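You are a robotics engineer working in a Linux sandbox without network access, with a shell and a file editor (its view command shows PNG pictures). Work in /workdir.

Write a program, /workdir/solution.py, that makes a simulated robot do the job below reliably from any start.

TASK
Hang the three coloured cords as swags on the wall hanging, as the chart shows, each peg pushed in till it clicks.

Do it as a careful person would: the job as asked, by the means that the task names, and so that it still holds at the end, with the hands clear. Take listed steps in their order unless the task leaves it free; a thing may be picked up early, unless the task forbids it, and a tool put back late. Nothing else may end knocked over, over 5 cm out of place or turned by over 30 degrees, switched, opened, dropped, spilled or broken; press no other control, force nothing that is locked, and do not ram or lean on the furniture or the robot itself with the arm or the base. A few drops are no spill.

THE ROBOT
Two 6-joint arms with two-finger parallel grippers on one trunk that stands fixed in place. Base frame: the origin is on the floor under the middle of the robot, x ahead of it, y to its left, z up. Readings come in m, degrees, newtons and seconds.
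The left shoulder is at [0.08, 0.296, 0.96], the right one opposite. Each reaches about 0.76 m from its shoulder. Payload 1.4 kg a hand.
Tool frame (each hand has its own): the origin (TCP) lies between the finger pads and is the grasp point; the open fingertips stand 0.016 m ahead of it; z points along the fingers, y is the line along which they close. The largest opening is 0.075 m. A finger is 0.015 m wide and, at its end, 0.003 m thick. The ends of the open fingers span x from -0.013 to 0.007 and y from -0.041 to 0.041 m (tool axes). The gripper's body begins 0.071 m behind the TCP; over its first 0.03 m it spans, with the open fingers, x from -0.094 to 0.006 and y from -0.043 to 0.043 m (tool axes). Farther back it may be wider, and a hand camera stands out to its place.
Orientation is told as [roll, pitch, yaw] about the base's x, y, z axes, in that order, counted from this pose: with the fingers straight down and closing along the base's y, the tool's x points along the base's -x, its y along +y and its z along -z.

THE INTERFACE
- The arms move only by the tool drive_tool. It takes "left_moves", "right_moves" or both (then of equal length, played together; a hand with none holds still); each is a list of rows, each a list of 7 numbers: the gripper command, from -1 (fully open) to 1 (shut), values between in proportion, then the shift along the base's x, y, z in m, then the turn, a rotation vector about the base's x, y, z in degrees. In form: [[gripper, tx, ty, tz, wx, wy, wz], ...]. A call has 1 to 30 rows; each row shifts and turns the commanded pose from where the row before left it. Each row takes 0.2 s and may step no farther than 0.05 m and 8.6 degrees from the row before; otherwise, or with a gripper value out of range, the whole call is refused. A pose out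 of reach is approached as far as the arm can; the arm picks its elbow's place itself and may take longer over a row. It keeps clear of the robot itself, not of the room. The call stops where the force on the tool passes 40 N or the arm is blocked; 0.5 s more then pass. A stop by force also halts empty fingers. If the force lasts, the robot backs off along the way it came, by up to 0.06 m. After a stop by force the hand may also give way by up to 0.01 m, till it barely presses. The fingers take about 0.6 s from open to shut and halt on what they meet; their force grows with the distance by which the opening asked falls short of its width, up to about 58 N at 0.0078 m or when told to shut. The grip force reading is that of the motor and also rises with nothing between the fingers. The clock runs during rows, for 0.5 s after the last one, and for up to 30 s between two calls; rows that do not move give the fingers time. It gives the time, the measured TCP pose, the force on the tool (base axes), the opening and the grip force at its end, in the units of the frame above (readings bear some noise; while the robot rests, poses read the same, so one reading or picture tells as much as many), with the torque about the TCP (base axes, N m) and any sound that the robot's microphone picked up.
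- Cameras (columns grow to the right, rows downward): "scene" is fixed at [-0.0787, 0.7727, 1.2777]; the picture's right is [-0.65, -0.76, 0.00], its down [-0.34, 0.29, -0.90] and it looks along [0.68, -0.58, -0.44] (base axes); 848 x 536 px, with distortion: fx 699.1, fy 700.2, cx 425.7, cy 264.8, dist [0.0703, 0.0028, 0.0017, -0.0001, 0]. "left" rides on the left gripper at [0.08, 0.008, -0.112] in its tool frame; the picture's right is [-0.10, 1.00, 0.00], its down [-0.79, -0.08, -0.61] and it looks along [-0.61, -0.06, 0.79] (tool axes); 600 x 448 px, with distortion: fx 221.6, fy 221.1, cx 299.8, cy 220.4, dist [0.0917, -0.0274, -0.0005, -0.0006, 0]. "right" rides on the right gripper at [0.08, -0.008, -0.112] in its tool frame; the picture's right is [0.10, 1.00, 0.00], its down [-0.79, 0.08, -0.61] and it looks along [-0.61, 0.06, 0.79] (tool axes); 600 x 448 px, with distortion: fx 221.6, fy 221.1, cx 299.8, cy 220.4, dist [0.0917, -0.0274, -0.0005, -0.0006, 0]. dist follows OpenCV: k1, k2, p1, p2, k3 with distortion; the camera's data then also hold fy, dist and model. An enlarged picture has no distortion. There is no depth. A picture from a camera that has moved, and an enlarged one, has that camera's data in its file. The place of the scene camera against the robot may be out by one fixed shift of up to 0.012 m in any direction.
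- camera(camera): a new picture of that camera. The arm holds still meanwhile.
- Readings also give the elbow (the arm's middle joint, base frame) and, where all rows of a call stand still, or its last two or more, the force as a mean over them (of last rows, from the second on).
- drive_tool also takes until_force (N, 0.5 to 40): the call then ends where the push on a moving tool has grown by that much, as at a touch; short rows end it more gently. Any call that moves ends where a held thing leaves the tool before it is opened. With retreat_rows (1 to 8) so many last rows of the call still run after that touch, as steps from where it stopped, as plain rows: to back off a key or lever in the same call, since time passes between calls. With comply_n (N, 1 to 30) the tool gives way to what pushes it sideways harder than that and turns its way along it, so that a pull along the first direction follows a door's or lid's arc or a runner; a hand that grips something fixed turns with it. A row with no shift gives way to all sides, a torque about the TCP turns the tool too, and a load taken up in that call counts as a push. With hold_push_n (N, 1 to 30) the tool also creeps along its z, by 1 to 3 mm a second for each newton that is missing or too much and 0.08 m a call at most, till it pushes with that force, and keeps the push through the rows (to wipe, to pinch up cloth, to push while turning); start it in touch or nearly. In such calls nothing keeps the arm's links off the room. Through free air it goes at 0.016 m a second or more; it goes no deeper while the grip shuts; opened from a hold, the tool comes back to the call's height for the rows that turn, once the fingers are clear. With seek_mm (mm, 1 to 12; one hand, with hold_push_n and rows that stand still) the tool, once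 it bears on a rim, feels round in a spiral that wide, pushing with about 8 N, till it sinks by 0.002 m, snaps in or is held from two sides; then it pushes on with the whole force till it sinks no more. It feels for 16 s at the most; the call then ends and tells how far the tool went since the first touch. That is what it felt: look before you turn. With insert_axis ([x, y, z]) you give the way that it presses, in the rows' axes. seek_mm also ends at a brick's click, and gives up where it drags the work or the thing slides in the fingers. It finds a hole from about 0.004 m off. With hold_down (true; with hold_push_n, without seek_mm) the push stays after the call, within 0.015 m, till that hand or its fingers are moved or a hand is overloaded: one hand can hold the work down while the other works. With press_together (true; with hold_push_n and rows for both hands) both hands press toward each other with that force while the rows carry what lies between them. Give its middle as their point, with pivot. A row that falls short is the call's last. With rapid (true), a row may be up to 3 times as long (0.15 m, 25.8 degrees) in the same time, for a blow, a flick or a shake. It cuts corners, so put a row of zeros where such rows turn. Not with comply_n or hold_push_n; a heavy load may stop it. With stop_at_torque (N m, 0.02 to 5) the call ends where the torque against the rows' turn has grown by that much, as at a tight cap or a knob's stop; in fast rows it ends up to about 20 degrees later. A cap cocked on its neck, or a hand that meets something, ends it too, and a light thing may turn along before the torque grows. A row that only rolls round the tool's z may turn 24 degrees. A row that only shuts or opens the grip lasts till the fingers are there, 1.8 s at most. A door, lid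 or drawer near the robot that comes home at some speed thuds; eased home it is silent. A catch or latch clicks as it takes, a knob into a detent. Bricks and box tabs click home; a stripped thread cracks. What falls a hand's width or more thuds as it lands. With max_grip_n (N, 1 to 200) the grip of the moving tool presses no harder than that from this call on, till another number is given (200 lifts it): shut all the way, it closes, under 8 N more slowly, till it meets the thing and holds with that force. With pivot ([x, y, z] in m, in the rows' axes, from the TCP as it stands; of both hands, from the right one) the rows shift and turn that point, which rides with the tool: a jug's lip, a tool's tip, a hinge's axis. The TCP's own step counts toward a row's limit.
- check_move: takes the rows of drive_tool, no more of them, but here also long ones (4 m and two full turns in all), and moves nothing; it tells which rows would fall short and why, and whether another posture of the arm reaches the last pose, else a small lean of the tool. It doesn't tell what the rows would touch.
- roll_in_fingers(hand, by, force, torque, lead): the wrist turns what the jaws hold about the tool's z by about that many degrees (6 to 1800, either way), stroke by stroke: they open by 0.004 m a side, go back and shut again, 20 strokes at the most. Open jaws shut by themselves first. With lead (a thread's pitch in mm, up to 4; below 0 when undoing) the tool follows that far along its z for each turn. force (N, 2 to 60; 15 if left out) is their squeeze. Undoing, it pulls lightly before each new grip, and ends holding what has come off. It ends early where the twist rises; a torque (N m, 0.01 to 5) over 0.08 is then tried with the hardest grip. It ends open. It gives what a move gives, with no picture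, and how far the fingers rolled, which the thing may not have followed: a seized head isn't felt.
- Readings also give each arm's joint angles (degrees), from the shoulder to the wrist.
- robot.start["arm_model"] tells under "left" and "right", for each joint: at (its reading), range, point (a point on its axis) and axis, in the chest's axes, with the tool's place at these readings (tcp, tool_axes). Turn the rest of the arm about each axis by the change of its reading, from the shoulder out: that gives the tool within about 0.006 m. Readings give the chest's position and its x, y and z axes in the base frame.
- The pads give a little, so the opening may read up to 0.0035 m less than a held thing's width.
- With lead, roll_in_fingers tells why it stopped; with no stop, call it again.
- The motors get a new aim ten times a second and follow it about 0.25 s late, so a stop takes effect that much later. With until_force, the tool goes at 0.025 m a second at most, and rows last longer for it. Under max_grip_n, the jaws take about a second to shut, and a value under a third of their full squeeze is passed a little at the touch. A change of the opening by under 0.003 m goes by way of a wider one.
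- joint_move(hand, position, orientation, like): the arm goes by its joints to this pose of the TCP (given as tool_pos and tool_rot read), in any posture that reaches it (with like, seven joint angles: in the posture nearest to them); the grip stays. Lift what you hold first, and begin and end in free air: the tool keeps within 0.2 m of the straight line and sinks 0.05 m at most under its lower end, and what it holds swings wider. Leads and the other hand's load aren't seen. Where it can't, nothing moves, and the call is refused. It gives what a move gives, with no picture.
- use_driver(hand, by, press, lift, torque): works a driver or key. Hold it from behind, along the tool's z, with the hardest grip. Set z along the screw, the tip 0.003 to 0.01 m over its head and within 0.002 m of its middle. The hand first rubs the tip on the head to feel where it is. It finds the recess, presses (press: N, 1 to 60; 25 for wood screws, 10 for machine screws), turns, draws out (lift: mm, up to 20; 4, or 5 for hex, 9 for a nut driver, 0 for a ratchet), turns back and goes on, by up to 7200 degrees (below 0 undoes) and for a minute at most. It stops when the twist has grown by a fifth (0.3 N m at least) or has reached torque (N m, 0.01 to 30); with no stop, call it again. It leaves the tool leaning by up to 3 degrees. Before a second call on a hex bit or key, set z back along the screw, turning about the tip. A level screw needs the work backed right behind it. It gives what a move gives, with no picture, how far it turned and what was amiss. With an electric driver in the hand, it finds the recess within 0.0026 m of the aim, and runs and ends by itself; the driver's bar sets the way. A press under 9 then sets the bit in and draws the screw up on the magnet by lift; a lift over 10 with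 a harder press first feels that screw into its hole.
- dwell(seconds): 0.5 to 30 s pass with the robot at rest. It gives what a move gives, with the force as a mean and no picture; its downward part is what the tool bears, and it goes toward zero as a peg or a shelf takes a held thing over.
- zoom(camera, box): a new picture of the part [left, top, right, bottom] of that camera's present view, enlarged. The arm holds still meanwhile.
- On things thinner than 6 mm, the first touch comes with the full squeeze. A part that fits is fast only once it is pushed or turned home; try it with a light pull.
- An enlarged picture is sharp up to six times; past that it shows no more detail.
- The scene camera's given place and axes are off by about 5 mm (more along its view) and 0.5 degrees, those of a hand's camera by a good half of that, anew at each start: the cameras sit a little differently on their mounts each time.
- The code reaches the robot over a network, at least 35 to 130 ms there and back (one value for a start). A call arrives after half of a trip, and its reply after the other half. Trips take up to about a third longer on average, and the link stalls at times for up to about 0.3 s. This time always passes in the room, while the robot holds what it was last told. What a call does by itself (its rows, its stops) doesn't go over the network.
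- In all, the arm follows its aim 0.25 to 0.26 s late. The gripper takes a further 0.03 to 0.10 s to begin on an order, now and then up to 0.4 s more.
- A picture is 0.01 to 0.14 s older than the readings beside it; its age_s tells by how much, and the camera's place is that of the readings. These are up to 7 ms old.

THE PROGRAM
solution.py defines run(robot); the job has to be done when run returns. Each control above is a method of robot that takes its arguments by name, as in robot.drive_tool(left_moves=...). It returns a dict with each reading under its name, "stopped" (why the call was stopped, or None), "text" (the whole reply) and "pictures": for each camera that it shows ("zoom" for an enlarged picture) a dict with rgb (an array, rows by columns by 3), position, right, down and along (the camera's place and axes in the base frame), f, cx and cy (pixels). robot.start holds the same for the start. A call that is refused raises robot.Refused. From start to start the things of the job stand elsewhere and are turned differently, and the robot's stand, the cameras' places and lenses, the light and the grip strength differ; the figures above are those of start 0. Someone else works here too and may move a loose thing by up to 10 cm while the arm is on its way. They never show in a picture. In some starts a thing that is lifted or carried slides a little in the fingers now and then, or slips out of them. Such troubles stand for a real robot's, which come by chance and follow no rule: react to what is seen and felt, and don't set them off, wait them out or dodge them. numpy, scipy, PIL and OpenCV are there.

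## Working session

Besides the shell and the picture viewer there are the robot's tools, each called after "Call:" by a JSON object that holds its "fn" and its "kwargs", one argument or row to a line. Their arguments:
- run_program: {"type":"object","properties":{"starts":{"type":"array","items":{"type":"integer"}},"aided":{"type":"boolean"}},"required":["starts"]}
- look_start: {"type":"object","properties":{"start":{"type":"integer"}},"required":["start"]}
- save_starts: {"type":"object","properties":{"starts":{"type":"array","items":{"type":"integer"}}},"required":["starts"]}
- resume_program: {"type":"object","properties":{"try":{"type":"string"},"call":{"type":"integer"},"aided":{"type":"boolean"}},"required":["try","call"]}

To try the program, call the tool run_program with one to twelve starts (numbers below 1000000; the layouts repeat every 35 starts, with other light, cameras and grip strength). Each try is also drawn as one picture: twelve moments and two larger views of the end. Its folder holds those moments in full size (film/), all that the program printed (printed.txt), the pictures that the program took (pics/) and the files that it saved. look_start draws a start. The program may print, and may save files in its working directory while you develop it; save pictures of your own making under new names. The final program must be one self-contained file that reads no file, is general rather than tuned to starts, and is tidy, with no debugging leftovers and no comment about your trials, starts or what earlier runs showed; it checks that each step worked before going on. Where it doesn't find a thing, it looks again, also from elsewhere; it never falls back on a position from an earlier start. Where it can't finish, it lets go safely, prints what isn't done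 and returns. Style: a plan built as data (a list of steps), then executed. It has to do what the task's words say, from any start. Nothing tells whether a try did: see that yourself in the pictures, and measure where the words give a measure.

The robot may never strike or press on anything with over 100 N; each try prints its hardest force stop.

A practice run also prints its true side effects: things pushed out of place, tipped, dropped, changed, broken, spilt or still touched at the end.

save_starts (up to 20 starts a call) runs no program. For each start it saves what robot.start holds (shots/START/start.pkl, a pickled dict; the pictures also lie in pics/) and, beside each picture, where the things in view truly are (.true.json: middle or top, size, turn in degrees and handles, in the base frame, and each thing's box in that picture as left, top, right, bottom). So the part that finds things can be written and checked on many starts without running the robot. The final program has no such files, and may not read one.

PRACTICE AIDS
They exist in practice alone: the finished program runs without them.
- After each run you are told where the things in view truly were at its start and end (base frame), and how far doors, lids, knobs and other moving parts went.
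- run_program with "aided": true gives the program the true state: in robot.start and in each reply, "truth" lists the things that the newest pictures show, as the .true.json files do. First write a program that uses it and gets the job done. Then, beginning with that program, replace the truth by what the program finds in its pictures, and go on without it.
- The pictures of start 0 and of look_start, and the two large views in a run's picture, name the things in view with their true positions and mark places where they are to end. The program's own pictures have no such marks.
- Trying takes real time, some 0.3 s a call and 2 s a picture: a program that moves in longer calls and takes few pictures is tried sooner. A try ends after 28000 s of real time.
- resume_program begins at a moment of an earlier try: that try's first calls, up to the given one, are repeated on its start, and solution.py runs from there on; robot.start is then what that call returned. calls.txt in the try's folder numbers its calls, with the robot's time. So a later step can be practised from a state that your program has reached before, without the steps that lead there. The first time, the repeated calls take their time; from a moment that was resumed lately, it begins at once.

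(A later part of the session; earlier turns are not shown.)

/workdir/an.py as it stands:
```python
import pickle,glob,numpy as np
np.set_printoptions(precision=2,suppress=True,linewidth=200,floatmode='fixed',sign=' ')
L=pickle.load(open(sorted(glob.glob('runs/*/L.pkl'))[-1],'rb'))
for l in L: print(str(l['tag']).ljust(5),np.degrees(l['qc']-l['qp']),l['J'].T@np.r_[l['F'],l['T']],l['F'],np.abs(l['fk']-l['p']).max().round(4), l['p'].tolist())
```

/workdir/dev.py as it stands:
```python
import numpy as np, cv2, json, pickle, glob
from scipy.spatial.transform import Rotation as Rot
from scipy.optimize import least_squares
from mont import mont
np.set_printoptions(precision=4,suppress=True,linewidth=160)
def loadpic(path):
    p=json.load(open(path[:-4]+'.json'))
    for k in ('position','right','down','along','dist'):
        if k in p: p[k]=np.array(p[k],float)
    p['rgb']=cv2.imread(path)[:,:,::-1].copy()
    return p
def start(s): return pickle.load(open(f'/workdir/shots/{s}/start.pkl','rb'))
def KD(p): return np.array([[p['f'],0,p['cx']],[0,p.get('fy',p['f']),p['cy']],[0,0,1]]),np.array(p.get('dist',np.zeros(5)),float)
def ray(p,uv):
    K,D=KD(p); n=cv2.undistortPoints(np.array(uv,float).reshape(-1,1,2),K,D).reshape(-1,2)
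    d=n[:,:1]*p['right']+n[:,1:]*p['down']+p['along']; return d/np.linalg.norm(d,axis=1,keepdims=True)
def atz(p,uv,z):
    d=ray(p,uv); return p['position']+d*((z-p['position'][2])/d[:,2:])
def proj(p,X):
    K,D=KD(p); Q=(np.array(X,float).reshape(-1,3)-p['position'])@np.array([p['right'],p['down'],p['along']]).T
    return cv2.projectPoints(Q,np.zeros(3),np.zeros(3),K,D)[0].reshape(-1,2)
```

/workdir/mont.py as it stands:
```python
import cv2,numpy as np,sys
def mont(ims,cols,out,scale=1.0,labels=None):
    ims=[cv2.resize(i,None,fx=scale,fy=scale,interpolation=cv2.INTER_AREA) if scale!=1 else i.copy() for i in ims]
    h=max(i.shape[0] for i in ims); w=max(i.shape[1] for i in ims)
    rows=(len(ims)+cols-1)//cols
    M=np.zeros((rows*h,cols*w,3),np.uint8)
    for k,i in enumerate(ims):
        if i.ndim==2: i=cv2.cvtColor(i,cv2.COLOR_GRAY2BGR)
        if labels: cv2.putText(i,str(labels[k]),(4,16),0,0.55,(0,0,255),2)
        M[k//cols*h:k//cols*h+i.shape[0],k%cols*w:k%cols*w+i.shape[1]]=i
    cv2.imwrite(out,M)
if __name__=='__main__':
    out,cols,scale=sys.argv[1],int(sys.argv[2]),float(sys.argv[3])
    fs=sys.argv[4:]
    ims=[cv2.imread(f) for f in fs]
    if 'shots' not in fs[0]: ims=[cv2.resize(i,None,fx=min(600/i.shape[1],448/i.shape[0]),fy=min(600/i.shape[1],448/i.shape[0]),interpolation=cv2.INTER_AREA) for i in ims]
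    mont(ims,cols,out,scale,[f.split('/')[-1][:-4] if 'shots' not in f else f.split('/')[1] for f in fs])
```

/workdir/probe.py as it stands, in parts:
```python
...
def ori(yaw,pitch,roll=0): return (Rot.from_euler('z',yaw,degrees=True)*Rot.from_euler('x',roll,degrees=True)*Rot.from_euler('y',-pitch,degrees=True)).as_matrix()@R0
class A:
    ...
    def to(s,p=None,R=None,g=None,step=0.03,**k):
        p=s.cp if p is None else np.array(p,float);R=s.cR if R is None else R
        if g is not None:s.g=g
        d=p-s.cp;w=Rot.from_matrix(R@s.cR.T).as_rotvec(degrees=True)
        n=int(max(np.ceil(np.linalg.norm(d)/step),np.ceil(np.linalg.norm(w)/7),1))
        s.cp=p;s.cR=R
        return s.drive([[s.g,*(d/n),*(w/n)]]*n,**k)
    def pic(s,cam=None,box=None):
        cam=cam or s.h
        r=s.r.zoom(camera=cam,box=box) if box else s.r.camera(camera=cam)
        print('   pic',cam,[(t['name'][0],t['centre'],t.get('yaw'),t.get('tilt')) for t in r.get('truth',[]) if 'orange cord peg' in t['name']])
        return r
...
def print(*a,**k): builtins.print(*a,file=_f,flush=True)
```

```bash
cd /workdir; python3 an.py; tail -4 $(ls -d runs/* | tail -1)/log.txt
```

```text
go    [-0.21  0.49  0.49 -0.98 -0.30 -0.24] [ 0.08 -0.77 -0.72 -0.28 -0.00  0.06] [0.1, -0.4, 2.1] 0.0004 [0.4403, 0.2993, 0.8638]
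rest  [-0.29  0.37  0.55 -1.02 -0.51 -0.37] [-0.11 -0.18 -0.27 -0.11  0.04  0.03] [0.4, 0.2, 0.5] 0.0001 [0.4403, 0.2993, 0.8633]
dwell [-0.29  0.37  0.47 -0.94 -0.51 -0.37] [ 0.13 -0.30 -0.35 -0.12 -0.05  0.03] [0.3, -0.4, 0.9] 0.0004 [0.4401, 0.2993, 0.863]
0.2   [-0.03  0.52 -0.09  0.17 -0.18 -0.13] [ 0.47  0.03 -0.32 -0.21 -0.19  0.06] [1.3, -1.3, -0.4] 0.0003 [0.4386, 0.2993, 0.8603]
0.4   [-0.03  0.38 -0.02  0.23 -0.07  0.07] [-0.11 -0.35 -0.23 -0.06  0.05 -0.01] [-0.3, 0.3, 1.1] 0.0003 [0.4367, 0.2983, 0.8572]
0.6   [ 0.19  0.40  0.04  0.26  0.04  0.28] [ 0.07 -0.35 -0.97 -0.52 -0.02 -0.00] [2.4, -0.2, 0.4] 0.0006 [0.4348, 0.2987, 0.8549]
0.8   [ 0.11  0.36 -0.14  0.37  0.14  0.34] [-0.13  0.07  0.53  0.32  0.07 -0.03] [-1.7, 0.4, 0.3] 0.0003 [0.4316, 0.2971, 0.8512]
1.0   [ 0.12  0.35  0.00  0.44  0.18  0.07] [-0.17 -0.10 -0.17 -0.09  0.10 -0.01] [0.3, 0.4, 0.2] 0.0002 [0.4303, 0.296, 0.8493]
1.3   [ 0.33  0.19  0.13  0.16  0.24  0.28] [ 0.12  0.18  0.70  0.41 -0.03 -0.01] [-2.0, -0.3, 0.1] 0.0004 [0.4261, 0.2961, 0.8445]
1.6   [ 0.28  0.15 -0.00  0.33  0.08  0.04] [ 0.17 -0.13  0.40  0.27 -0.06  0.03] [-1.9, -0.5, 0.9] 0.0003 [0.422, 0.2949, 0.8399]
2     [ 0.27  0.20  0.20  0.27  0.29  0.25] [-0.09 -0.21 -0.04  0.03  0.02 -0.05] [-0.5, 0.4, 0.8] 0.0002 [0.4181, 0.2928, 0.836]
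1.8   [ 0.11  0.04  0.02  0.11  0.01  0.08] [-0.10  0.30  0.23  0.03  0.02 -0.00] [0.1, 0.3, -1.1] 0.0003 [0.4185, 0.2933, 0.8364]
1.6   [ 0.16 -0.15 -0.06  0.08 -0.08 -0.07] [-0.14  0.41  0.75  0.36  0.05  0.03] [-1.4, 0.3, -0.8] 0.0004 [0.42, 0.2945, 0.8374]
1.4   [-0.06 -0.29 -0.14 -0.10 -0.33 -0.20] [ 0.22  0.22  0.44  0.22 -0.11  0.07] [-0.9, -0.7, -0.4] 0.0002 [0.421, 0.2946, 0.8384]
1.2   [-0.09 -0.46 -0.15 -0.20 -0.08 -0.17] [ 0.41  0.02  0.26  0.18 -0.18  0.03] [-0.9, -1.1, 0.3] 0.0004 [0.4227, 0.2945, 0.8397]
1     [-0.25 -0.40 -0.18 -0.15 -0.38 -0.33] [-0.12  0.22  0.47  0.25  0.04 -0.03] [-1.0, 0.4, -0.3] 0.0003 [0.4254, 0.295, 0.8427]
0.8   [-0.08 -0.37 -0.17 -0.17 -0.19 -0.39] [ 0.17 -0.10 -0.58 -0.33 -0.06  0.05] [1.8, -0.6, -0.2] 0.0004 [0.4279, 0.2963, 0.8455]
0.6   [-0.29 -0.49 -0.28  0.06 -0.33 -0.35] [ 0.01  0.19 -0.08 -0.10  0.02  0.00] [0.9, -0.1, -0.8] 0.0004 [0.4303, 0.2962, 0.8473]
0.3   [-0.23 -0.35 -0.10 -0.26 -0.29 -0.19] [ 0.63 -0.01 -0.23 -0.12 -0.26  0.10] [0.8, -1.8, -0.1] 0.0003 [0.4342, 0.2979, 0.8526]
0     [-0.26 -0.40 -0.10 -0.20 -0.36 -0.20] [-0.14  0.21  0.63  0.36  0.05  0.02] [-1.6, 0.3, -0.1] 0.0005 [0.4379, 0.2992, 0.8565]
-2    [-0.11 -0.40 -0.11 -0.41 -0.24 -0.24] [ 0.57  0.36  0.72  0.35 -0.24  0.09] [-1.4, -1.5, -0.8] 0.0001 [0.4596, 0.3094, 0.8851]
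2     [ 0.30  0.43  0.16  0.08  0.36  0.36] [-0.12 -0.47 -0.51 -0.20  0.05 -0.04] [0.4, 0.4, 1.3] 0.0001 [0.4176, 0.2929, 0.8368]
-2    [-0.12 -0.07 -0.20 -0.36 -0.30 -0.33] [ 0.06  0.25 -0.22 -0.18 -0.04  0.03] [1.7, -0.1, -0.9] 0.0003 [0.4597, 0.3095, 0.8869]
near  [ 0.07  0.50 -0.49 -0.11  0.21  0.13] [ 0.03  0.62  1.15  0.62  0.04 -0.03] [-2.4, -0.1, -0.8] 0.0005 [0.4875, 0.3, 0.8406]
push  [ 0.30  0.26 -0.08  0.02  0.29  0.23] [ 0.22  0.30  1.22  0.70 -0.09  0.03] [-3.7, -0.5, 0.2] 0.0007 [0.5001, 0.3016, 0.8415]
push  [ 0.09  0.85 -0.35 -1.60  0.22  0.15] [ 0.26 -0.28  0.71  0.53 -0.12  0.05] [-3.4, -0.6, 1.6] 0.0003 [0.5016, 0.3002, 0.841]
push  [ 0.06  1.55 -1.00 -2.95  0.10  0.13] [-0.48 -0.94  1.38  1.15  0.20 -0.03] [-7.7, 1.0, 4.3] 0.0005 [0.5019, 0.3003, 0.84]
push  [ 0.06  1.98 -1.04 -5.04  0.09  0.13] [-0.70 -1.75  1.53  1.38  0.25 -0.03] [-10.7, 1.5, 6.5] 0.0003 [0.5026, 0.3003, 0.8392]
push  [ 0.00  2.53 -0.92 -7.72 -0.00  0.00] [-0.47 -2.85  1.91  2.00  0.11 -0.02] [-15.2, 1.1, 10.1] 0.0004 [0.5022, 0.3, 0.8395]
push  [ 0.09  3.30 -1.28 -9.62  0.15  0.07] [ 0.07 -3.87  1.56  2.12 -0.06  0.03] [-16.7, -0.2, 12.7] 0.0001 [0.5021, 0.3003, 0.8404]
push  [  0.10   3.85  -1.40 -11.75   0.10   0.00] [-0.66 -4.63  2.21  2.94  0.21 -0.02] [-21.2, 1.4, 15.5] 0.0003 [0.5021, 0.3005, 0.841]
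push  [  0.10   4.23  -1.25 -14.19   0.10   0.00] [-0.46 -5.47  1.68  2.98  0.17 -0.04] [-21.4, 1.0, 17.5] 0.0005 [0.5021, 0.3005, 0.8417]
rest  [  0.12   4.23  -1.25 -14.19   0.11   0.02] [ 0.03 -5.00  1.98  3.03 -0.01  0.01] [-21.3, -0.1, 16.3] 0.0005 [0.5021, 0.3006, 0.8417]
back  [ 0.02 -0.48  0.35 -0.07  0.01  0.01] [-0.36 -0.30 -0.67 -0.34  0.14 -0.05] [1.6, 0.9, 0.4] 0.0003 [0.471, 0.3001, 0.8385]
32.0 p [0.5021 0.3005 0.841 ] err [-45.9   0.5   1. ] rot [-0.1, -30.7, 0.1] F [-21.2, 1.4, 15.5] w 0.0 44.6 None [] {}
32.7 p [0.5021 0.3005 0.8417] err [-53.9   0.5   1.7] rot [-0.1, -28.8, 0.1] F [-21.4, 1.0, 17.5] w 0.0 44.6 None [] {}
35.3 p [0.5021 0.3006 0.8417] err [-53.9   0.6   1.7] rot [-0.1, -28.8, 0.1] F [-21.3, -0.1, 16.3] w 0.0 44.8 None [] {}
36.5 p [0.471  0.3001 0.8385] err [ 1.   0.1 -1.5] rot [0.0, -39.8, 0.0] F [1.6, 0.9, 0.4] w 0.0 44.5 None [] {}
```

```bash
cd /workdir; cat > solution.py <<'E'
import sys; sys.path.insert(0,'/workdir')
from probe import *
def run(robot):
    a=A(robot,'left',1); a.cp=np.array([0.47,0.37,0.82]); a.cR=ori(0,30)
    b=A(robot,'right',-1)
    a.pic('scene',[250,395,390,483]); a.pic('scene',[410,225,570,325])
    b.to([0.40,0.0,0.9],ori(60,30)); b.to([0.43,0.16,0.81],ori(80,45)); b.to([0.44,0.27,0.80],ori(82,45)); b.pic(); b.pic(box=[220,200,340,290]);b.pic(box=[160,200,460,424])
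    b.to([0.43,0.1,0.85]);  b.to([0.3,-0.1,0.95],ori(20,0))
    a.to([0.42,0.25,0.84],step=0.015); a.pic(box=[100,60,500,359]); a.pic('scene',[270,300,470,425])
E
```

```text
(no output)
```

Call:
{"fn": "resume_program", "kwargs": {
  "try": "005_start0",
  "call": 25,
  "aided": true
}}

```text
start 0: the program ran to its end; ended at 34 s after 13 calls; force stops 0; side effects: swag orange a is still touched; picture: runs/008_start0/film.png
truly, at the start (base frame, m): orange swag cord middle [0.477, 0.506, 0.725]; orange cord peg middle [0.55, 0.543, 0.73], turned -94.0 degrees; orange cord peg middle [0.544, 0.459, 0.73], turned -94.0 degrees; green cord peg middle [0.751, -0.062, 0.73], turned -108.0 degrees; green cord peg middle [0.725, -0.141, 0.73], turned -109.0 degrees; yellow swag cord middle [0.566, -0.117, 0.724]; yellow cord peg middle [0.635, -0.201, 0.73], turned -103.0 degrees; brown kit mailer left front ear middle [0.423, -0.466, 0.721], turned to -0.0 degrees (shut 90.0, open 0.0); brown kit mailer front wall middle [0.422, -0.58, 0.721], turned to 0.0 degrees (shut 90.0, open 0.0); brown kit mailer left wall top middle [0.505, -0.425, 0.721], turned to 0.0 degrees (shut 90.0, open 0.0); brown kit mailer left inner wall middle [0.505, -0.393, 0.721], turned to 0.0 degrees (shut 90.0, open 0.0); brown kit mailer left outer wall middle [0.505, -0.457, 0.721], turned to -0.0 degrees (shut 90.0, open 0.0); brown kit mailer middle [0.505, -0.58, 0.721], turned -90.0 degrees; brown kit mailer left back ear middle [0.587, -0.466, 0.721], turned to 0.0 degrees (shut 90.0, open 0.0); bead tin middle [0.585, -0.31, 0.73], turned -90.0 degrees; brown kit mailer right front ear middle [0.423, -0.694, 0.721], turned to -0.0 degrees (shut 90.0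, open 0.0)
truly, at the end (base frame, m): orange swag cord middle [0.385, 0.272, 0.769]; orange cord peg middle [0.434, 0.252, 0.832], turned -91.0 degrees; orange cord peg middle [0.439, 0.346, 0.73], turned 146.0 degrees; green swag cord middle [0.672, -0.079, 0.725]; green cord peg middle [0.751, -0.062, 0.73], turned -108.0 degrees; yellow swag cord middle [0.566, -0.117, 0.724]; yellow cord peg middle [0.67, -0.071, 0.73], turned -100.0 degrees; yellow cord peg middle [0.635, -0.201, 0.73], turned -103.0 degrees; swag chart middle [0.765, 0.322, 0.822], turned -96.0 degrees; bead tin middle [0.585, -0.31, 0.73], turned -90.0 degrees; brown kit mailer left inner wall middle [0.505, -0.393, 0.721], turned to 0.0 degrees (shut 90.0, open 0.0); brown kit mailer left front ear middle [0.423, -0.466, 0.721], turned to -0.0 degrees (shut 90.0, open 0.0); brown kit mailer left wall top middle [0.505, -0.425, 0.721], turned to 0.0 degrees (shut 90.0, open 0.0)
truly, parts that move: brown kit mailer left front ear turns from 90 (shut) to 0 (open) degrees: -0 at the start, -0 to -0 on the way, -0 at the end; brown kit mailer front wall turns from 90 (shut) to 0 (open) degrees: 0 at the start, 0 to 0 on the way, 0 at the end; brown kit mailer left wall top turns from 90 (shut) to 0 (open) degrees: 0 at the start, 0 to 0 on the way, 0 at the end; brown kit mailer left inner wall turns from 90 (shut) to 0 (open) degrees: 0 at the start, 0 to 0 on the way, 0 at the end; brown kit mailer left outer wall turns from 90 (shut) to 0 (open) degrees: -0 at the start, -0 to -0 on the way, -0 at the end; brown kit mailer left back ear turns from 90 (shut) to 0 (open) degrees: 0 at the start, 0 to 0 on the way, 0 at the end; brown kit mailer right front ear turns from 90 (shut) to 0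 (open) degrees: -0 at the start, -0 to -0 on the way, -0 at the end
```

```bash
cd /workdir; cat runs/008_start0/log.txt | cut -c1-200; ls runs/008_start0/pics/*.png;  python3 mont.py v/a.png 3 1 $(ls runs/008_start0/pics/*zoom.png | tail -6)
```

```text
   pic scene [('o', [0.482, 0.374, 0.814], -91.0, 90), ('o', [0.489, 0.455, 0.731], 81.0, 90)]
   pic scene [('o', [0.482, 0.374, 0.814], -91.0, 90), ('o', [0.488, 0.455, 0.731], 103.0, 90)]
23.2 p [ 0.3994 -0.0038  0.901 ] err [-0.6 -3.8  1. ] rot [0.3, -29.9, 59.2] F [-0.6, 0.5, 0.8] w 0.075 0.0 None [] {}
25.4 p [0.4307 0.1578 0.811 ] err [ 0.7 -2.2  1. ] rot [0.1, -44.6, 79.2] F [-3.8, -3.4, -0.3] w 0.075 0.0 None [] {}
26.8 p [0.4351 0.236  0.7954] err [ -4.9 -34.   -4.6] rot [0.7, -43.9, 80.9] F [1.5, 0.6, -0.2] w 0.075 0.1 None [] {}
   pic right [('o', [0.482, 0.374, 0.814], -91.0, 90), ('o', [0.488, 0.456, 0.73], 125.0, 90)]
   pic right [('o', [0.482, 0.374, 0.814], -91.0, 90), ('o', [0.488, 0.456, 0.73], 125.0, 90)]
   pic right [('o', [0.482, 0.374, 0.814], -91.0, 90), ('o', [0.488, 0.456, 0.73], 125.0, 90)]
28.7 p [0.4258 0.0718 0.8492] err [ -4.2 -28.2  -0.8] rot [0.0, -44.7, 81.1] F [1.6, 1.6, -0.8] w 0.075 0.0 None [] {}
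31.5 p [ 0.2955 -0.1287  0.95  ] err [ -4.5 -28.7   0. ] rot [-0.4, 0.4, 20.0] F [1.2, 1.5, 1.0] w 0.075 0.1 None [] {}
33.9 p [0.4217 0.2522 0.8391] err [ 1.7  2.2 -0.9] rot [0.0, -30.2, 0.0] F [1.1, 0.5, 0.1] w 0.0196 57.7 None [] {}
   pic left [('o', [0.435, 0.252, 0.832], -91.0, 90), ('o', [0.44, 0.352, 0.731], 107.0, 90)]
   pic scene [('o', [0.435, 0.252, 0.832], -91.0, 90), ('o', [0.439, 0.348, 0.73], 147.0, 90)]
runs/008_start0/pics/030_zoom.png
runs/008_start0/pics/031_zoom.png
runs/008_start0/pics/032_zoom.png
runs/008_start0/pics/037_right.png
runs/008_start0/pics/038_zoom.png
runs/008_start0/pics/039_zoom.png
runs/008_start0/pics/044_zoom.png
runs/008_start0/pics/045_zoom.png
```

View /workdir/v/a.png

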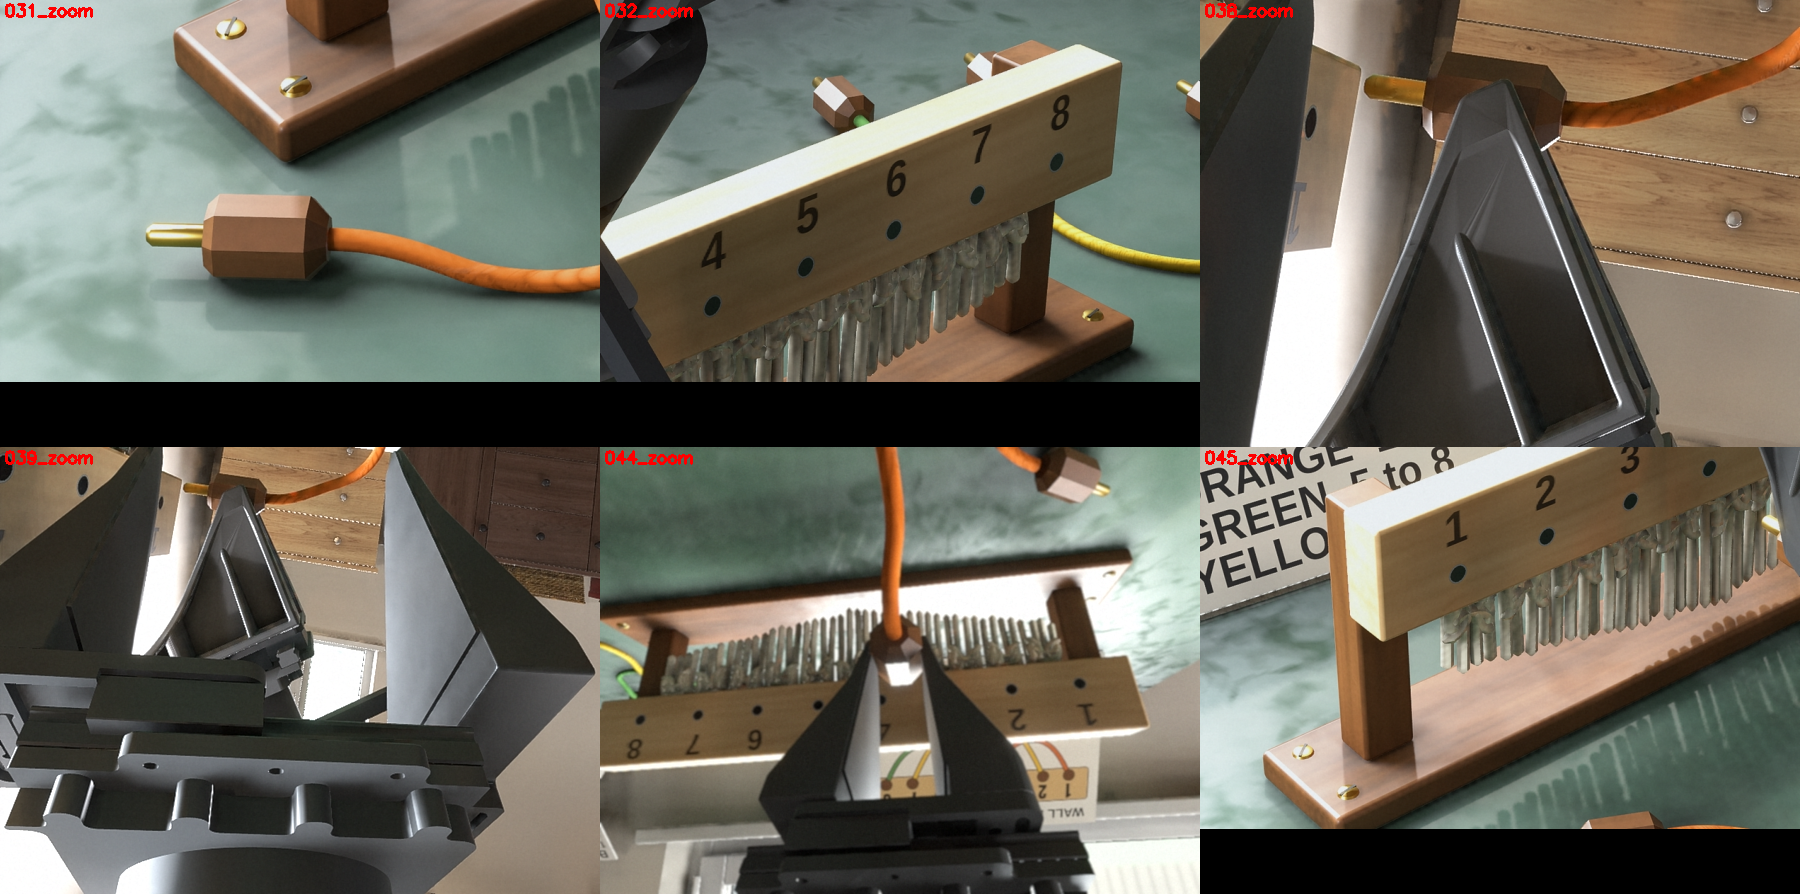

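```bash
cd /workdir; cat > an2.py <<'E'
from dev import *
tips=[];crops=[]
for s in range(35):
    st=start(s); o=[]
    for c in ('left','right','scene'):
        p=st['pictures'][c]; E=[]
        for t in json.load(open(f'shots/{s}/pics/000_{c}.true.json'))['things']:
            if ('peg' in t['name'] or 'tin' in t['name']) and 'box' in t:
                b=t['box']; uv=[(b[0]+b[2])/2,(b[1]+b[3])/2]
                d=np.array(t['centre'])-p['position'];d/=np.linalg.norm(d)
                E.append(np.degrees(np.cross(ray(p,[uv])[0],d)))
        o.append(np.median(E,axis=0).round(1).tolist() if E else None)
    if s%2==0: print(s,*o)
    tips.append(cv2.resize(st['pictures']['left']['rgb'][170:230,215:385,::-1],None,fx=2,fy=2,interpolation=cv2.INTER_CUBIC))
    for x,y in((239,195),(359,185)): cv2.drawMarker(tips[-1],((x-215)*2,(y-170)*2),(0,0,255),0,6,1)
mont(tips,5,'v/a.png',1,list(range(35)))
mont([start(s)['pictures']['left' if s%2 else 'right']['rgb'][60:330,:,::-1] for s in range(1,25)],4,'v/b.png',.75,list(range(1,25)))
E
python3 an2.py
```

```text
0 [-0.7, -1.4, -0.6] [0.4, -0.9, 0.2] [-0.3, -0.0, -0.5]
2 [-0.5, 0.4, -0.2] [-1.5, -0.3, -1.6] [-0.0, -0.4, 0.4]
4 [1.9, -0.0, 2.0] [1.3, 0.8, 1.2] [0.1, 0.1, 0.0]
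6 [-1.8, 0.9, -1.3] [-1.1, -0.4, -1.1] [-0.4, -0.8, -0.5]
8 [1.4, -1.2, 2.2] [1.6, -1.4, 0.0] [0.4, -0.5, 0.2]
10 [0.2, 0.8, 0.3] [-1.8, 1.6, 1.2] [0.2, -0.1, -0.0]
12 [-1.5, -0.3, -0.8] [-0.0, -2.2, -1.8] [-0.2, -0.2, -0.2]
14 [-0.3, -1.0, 0.1] [0.8, 0.3, 0.6] [0.5, 0.7, 0.3]
16 [0.9, 0.5, 0.1] [-1.7, 0.7, -0.8] [-0.1, 0.0, -0.1]
18 [0.6, 1.8, -1.6] [2.5, 1.5, 2.4] [0.5, 0.1, 0.4]
20 [1.1, -2.9, 4.4] [0.8, 1.6, 1.1] [0.1, -0.4, -0.2]
22 [0.5, 2.1, -1.4] [-0.9, -1.6, -1.4] [0.4, 0.1, -0.0]
24 [-1.6, -0.9, -0.6] [1.3, 1.5, 2.0] [-0.8, -0.3, -0.6]
26 [2.0, -2.4, 3.7] [0.2, -1.6, -0.7] [0.4, -0.4, 0.1]
28 [-0.7, -0.6, -0.1] [-0.0, -0.5, -0.4] [-0.4, -0.1, -0.2]
30 [2.7, 0.3, 1.4] [-0.0, 1.2, 0.4] [-0.1, 0.2, -0.5]
32 [2.6, 1.8, -0.3] [1.5, 1.5, 1.8] [-0.0, -0.3, 0.0]
34 [0.4, 0.1, -0.0] [-1.4, -1.3, -1.4] [0.0, 0.2, -0.6]
```

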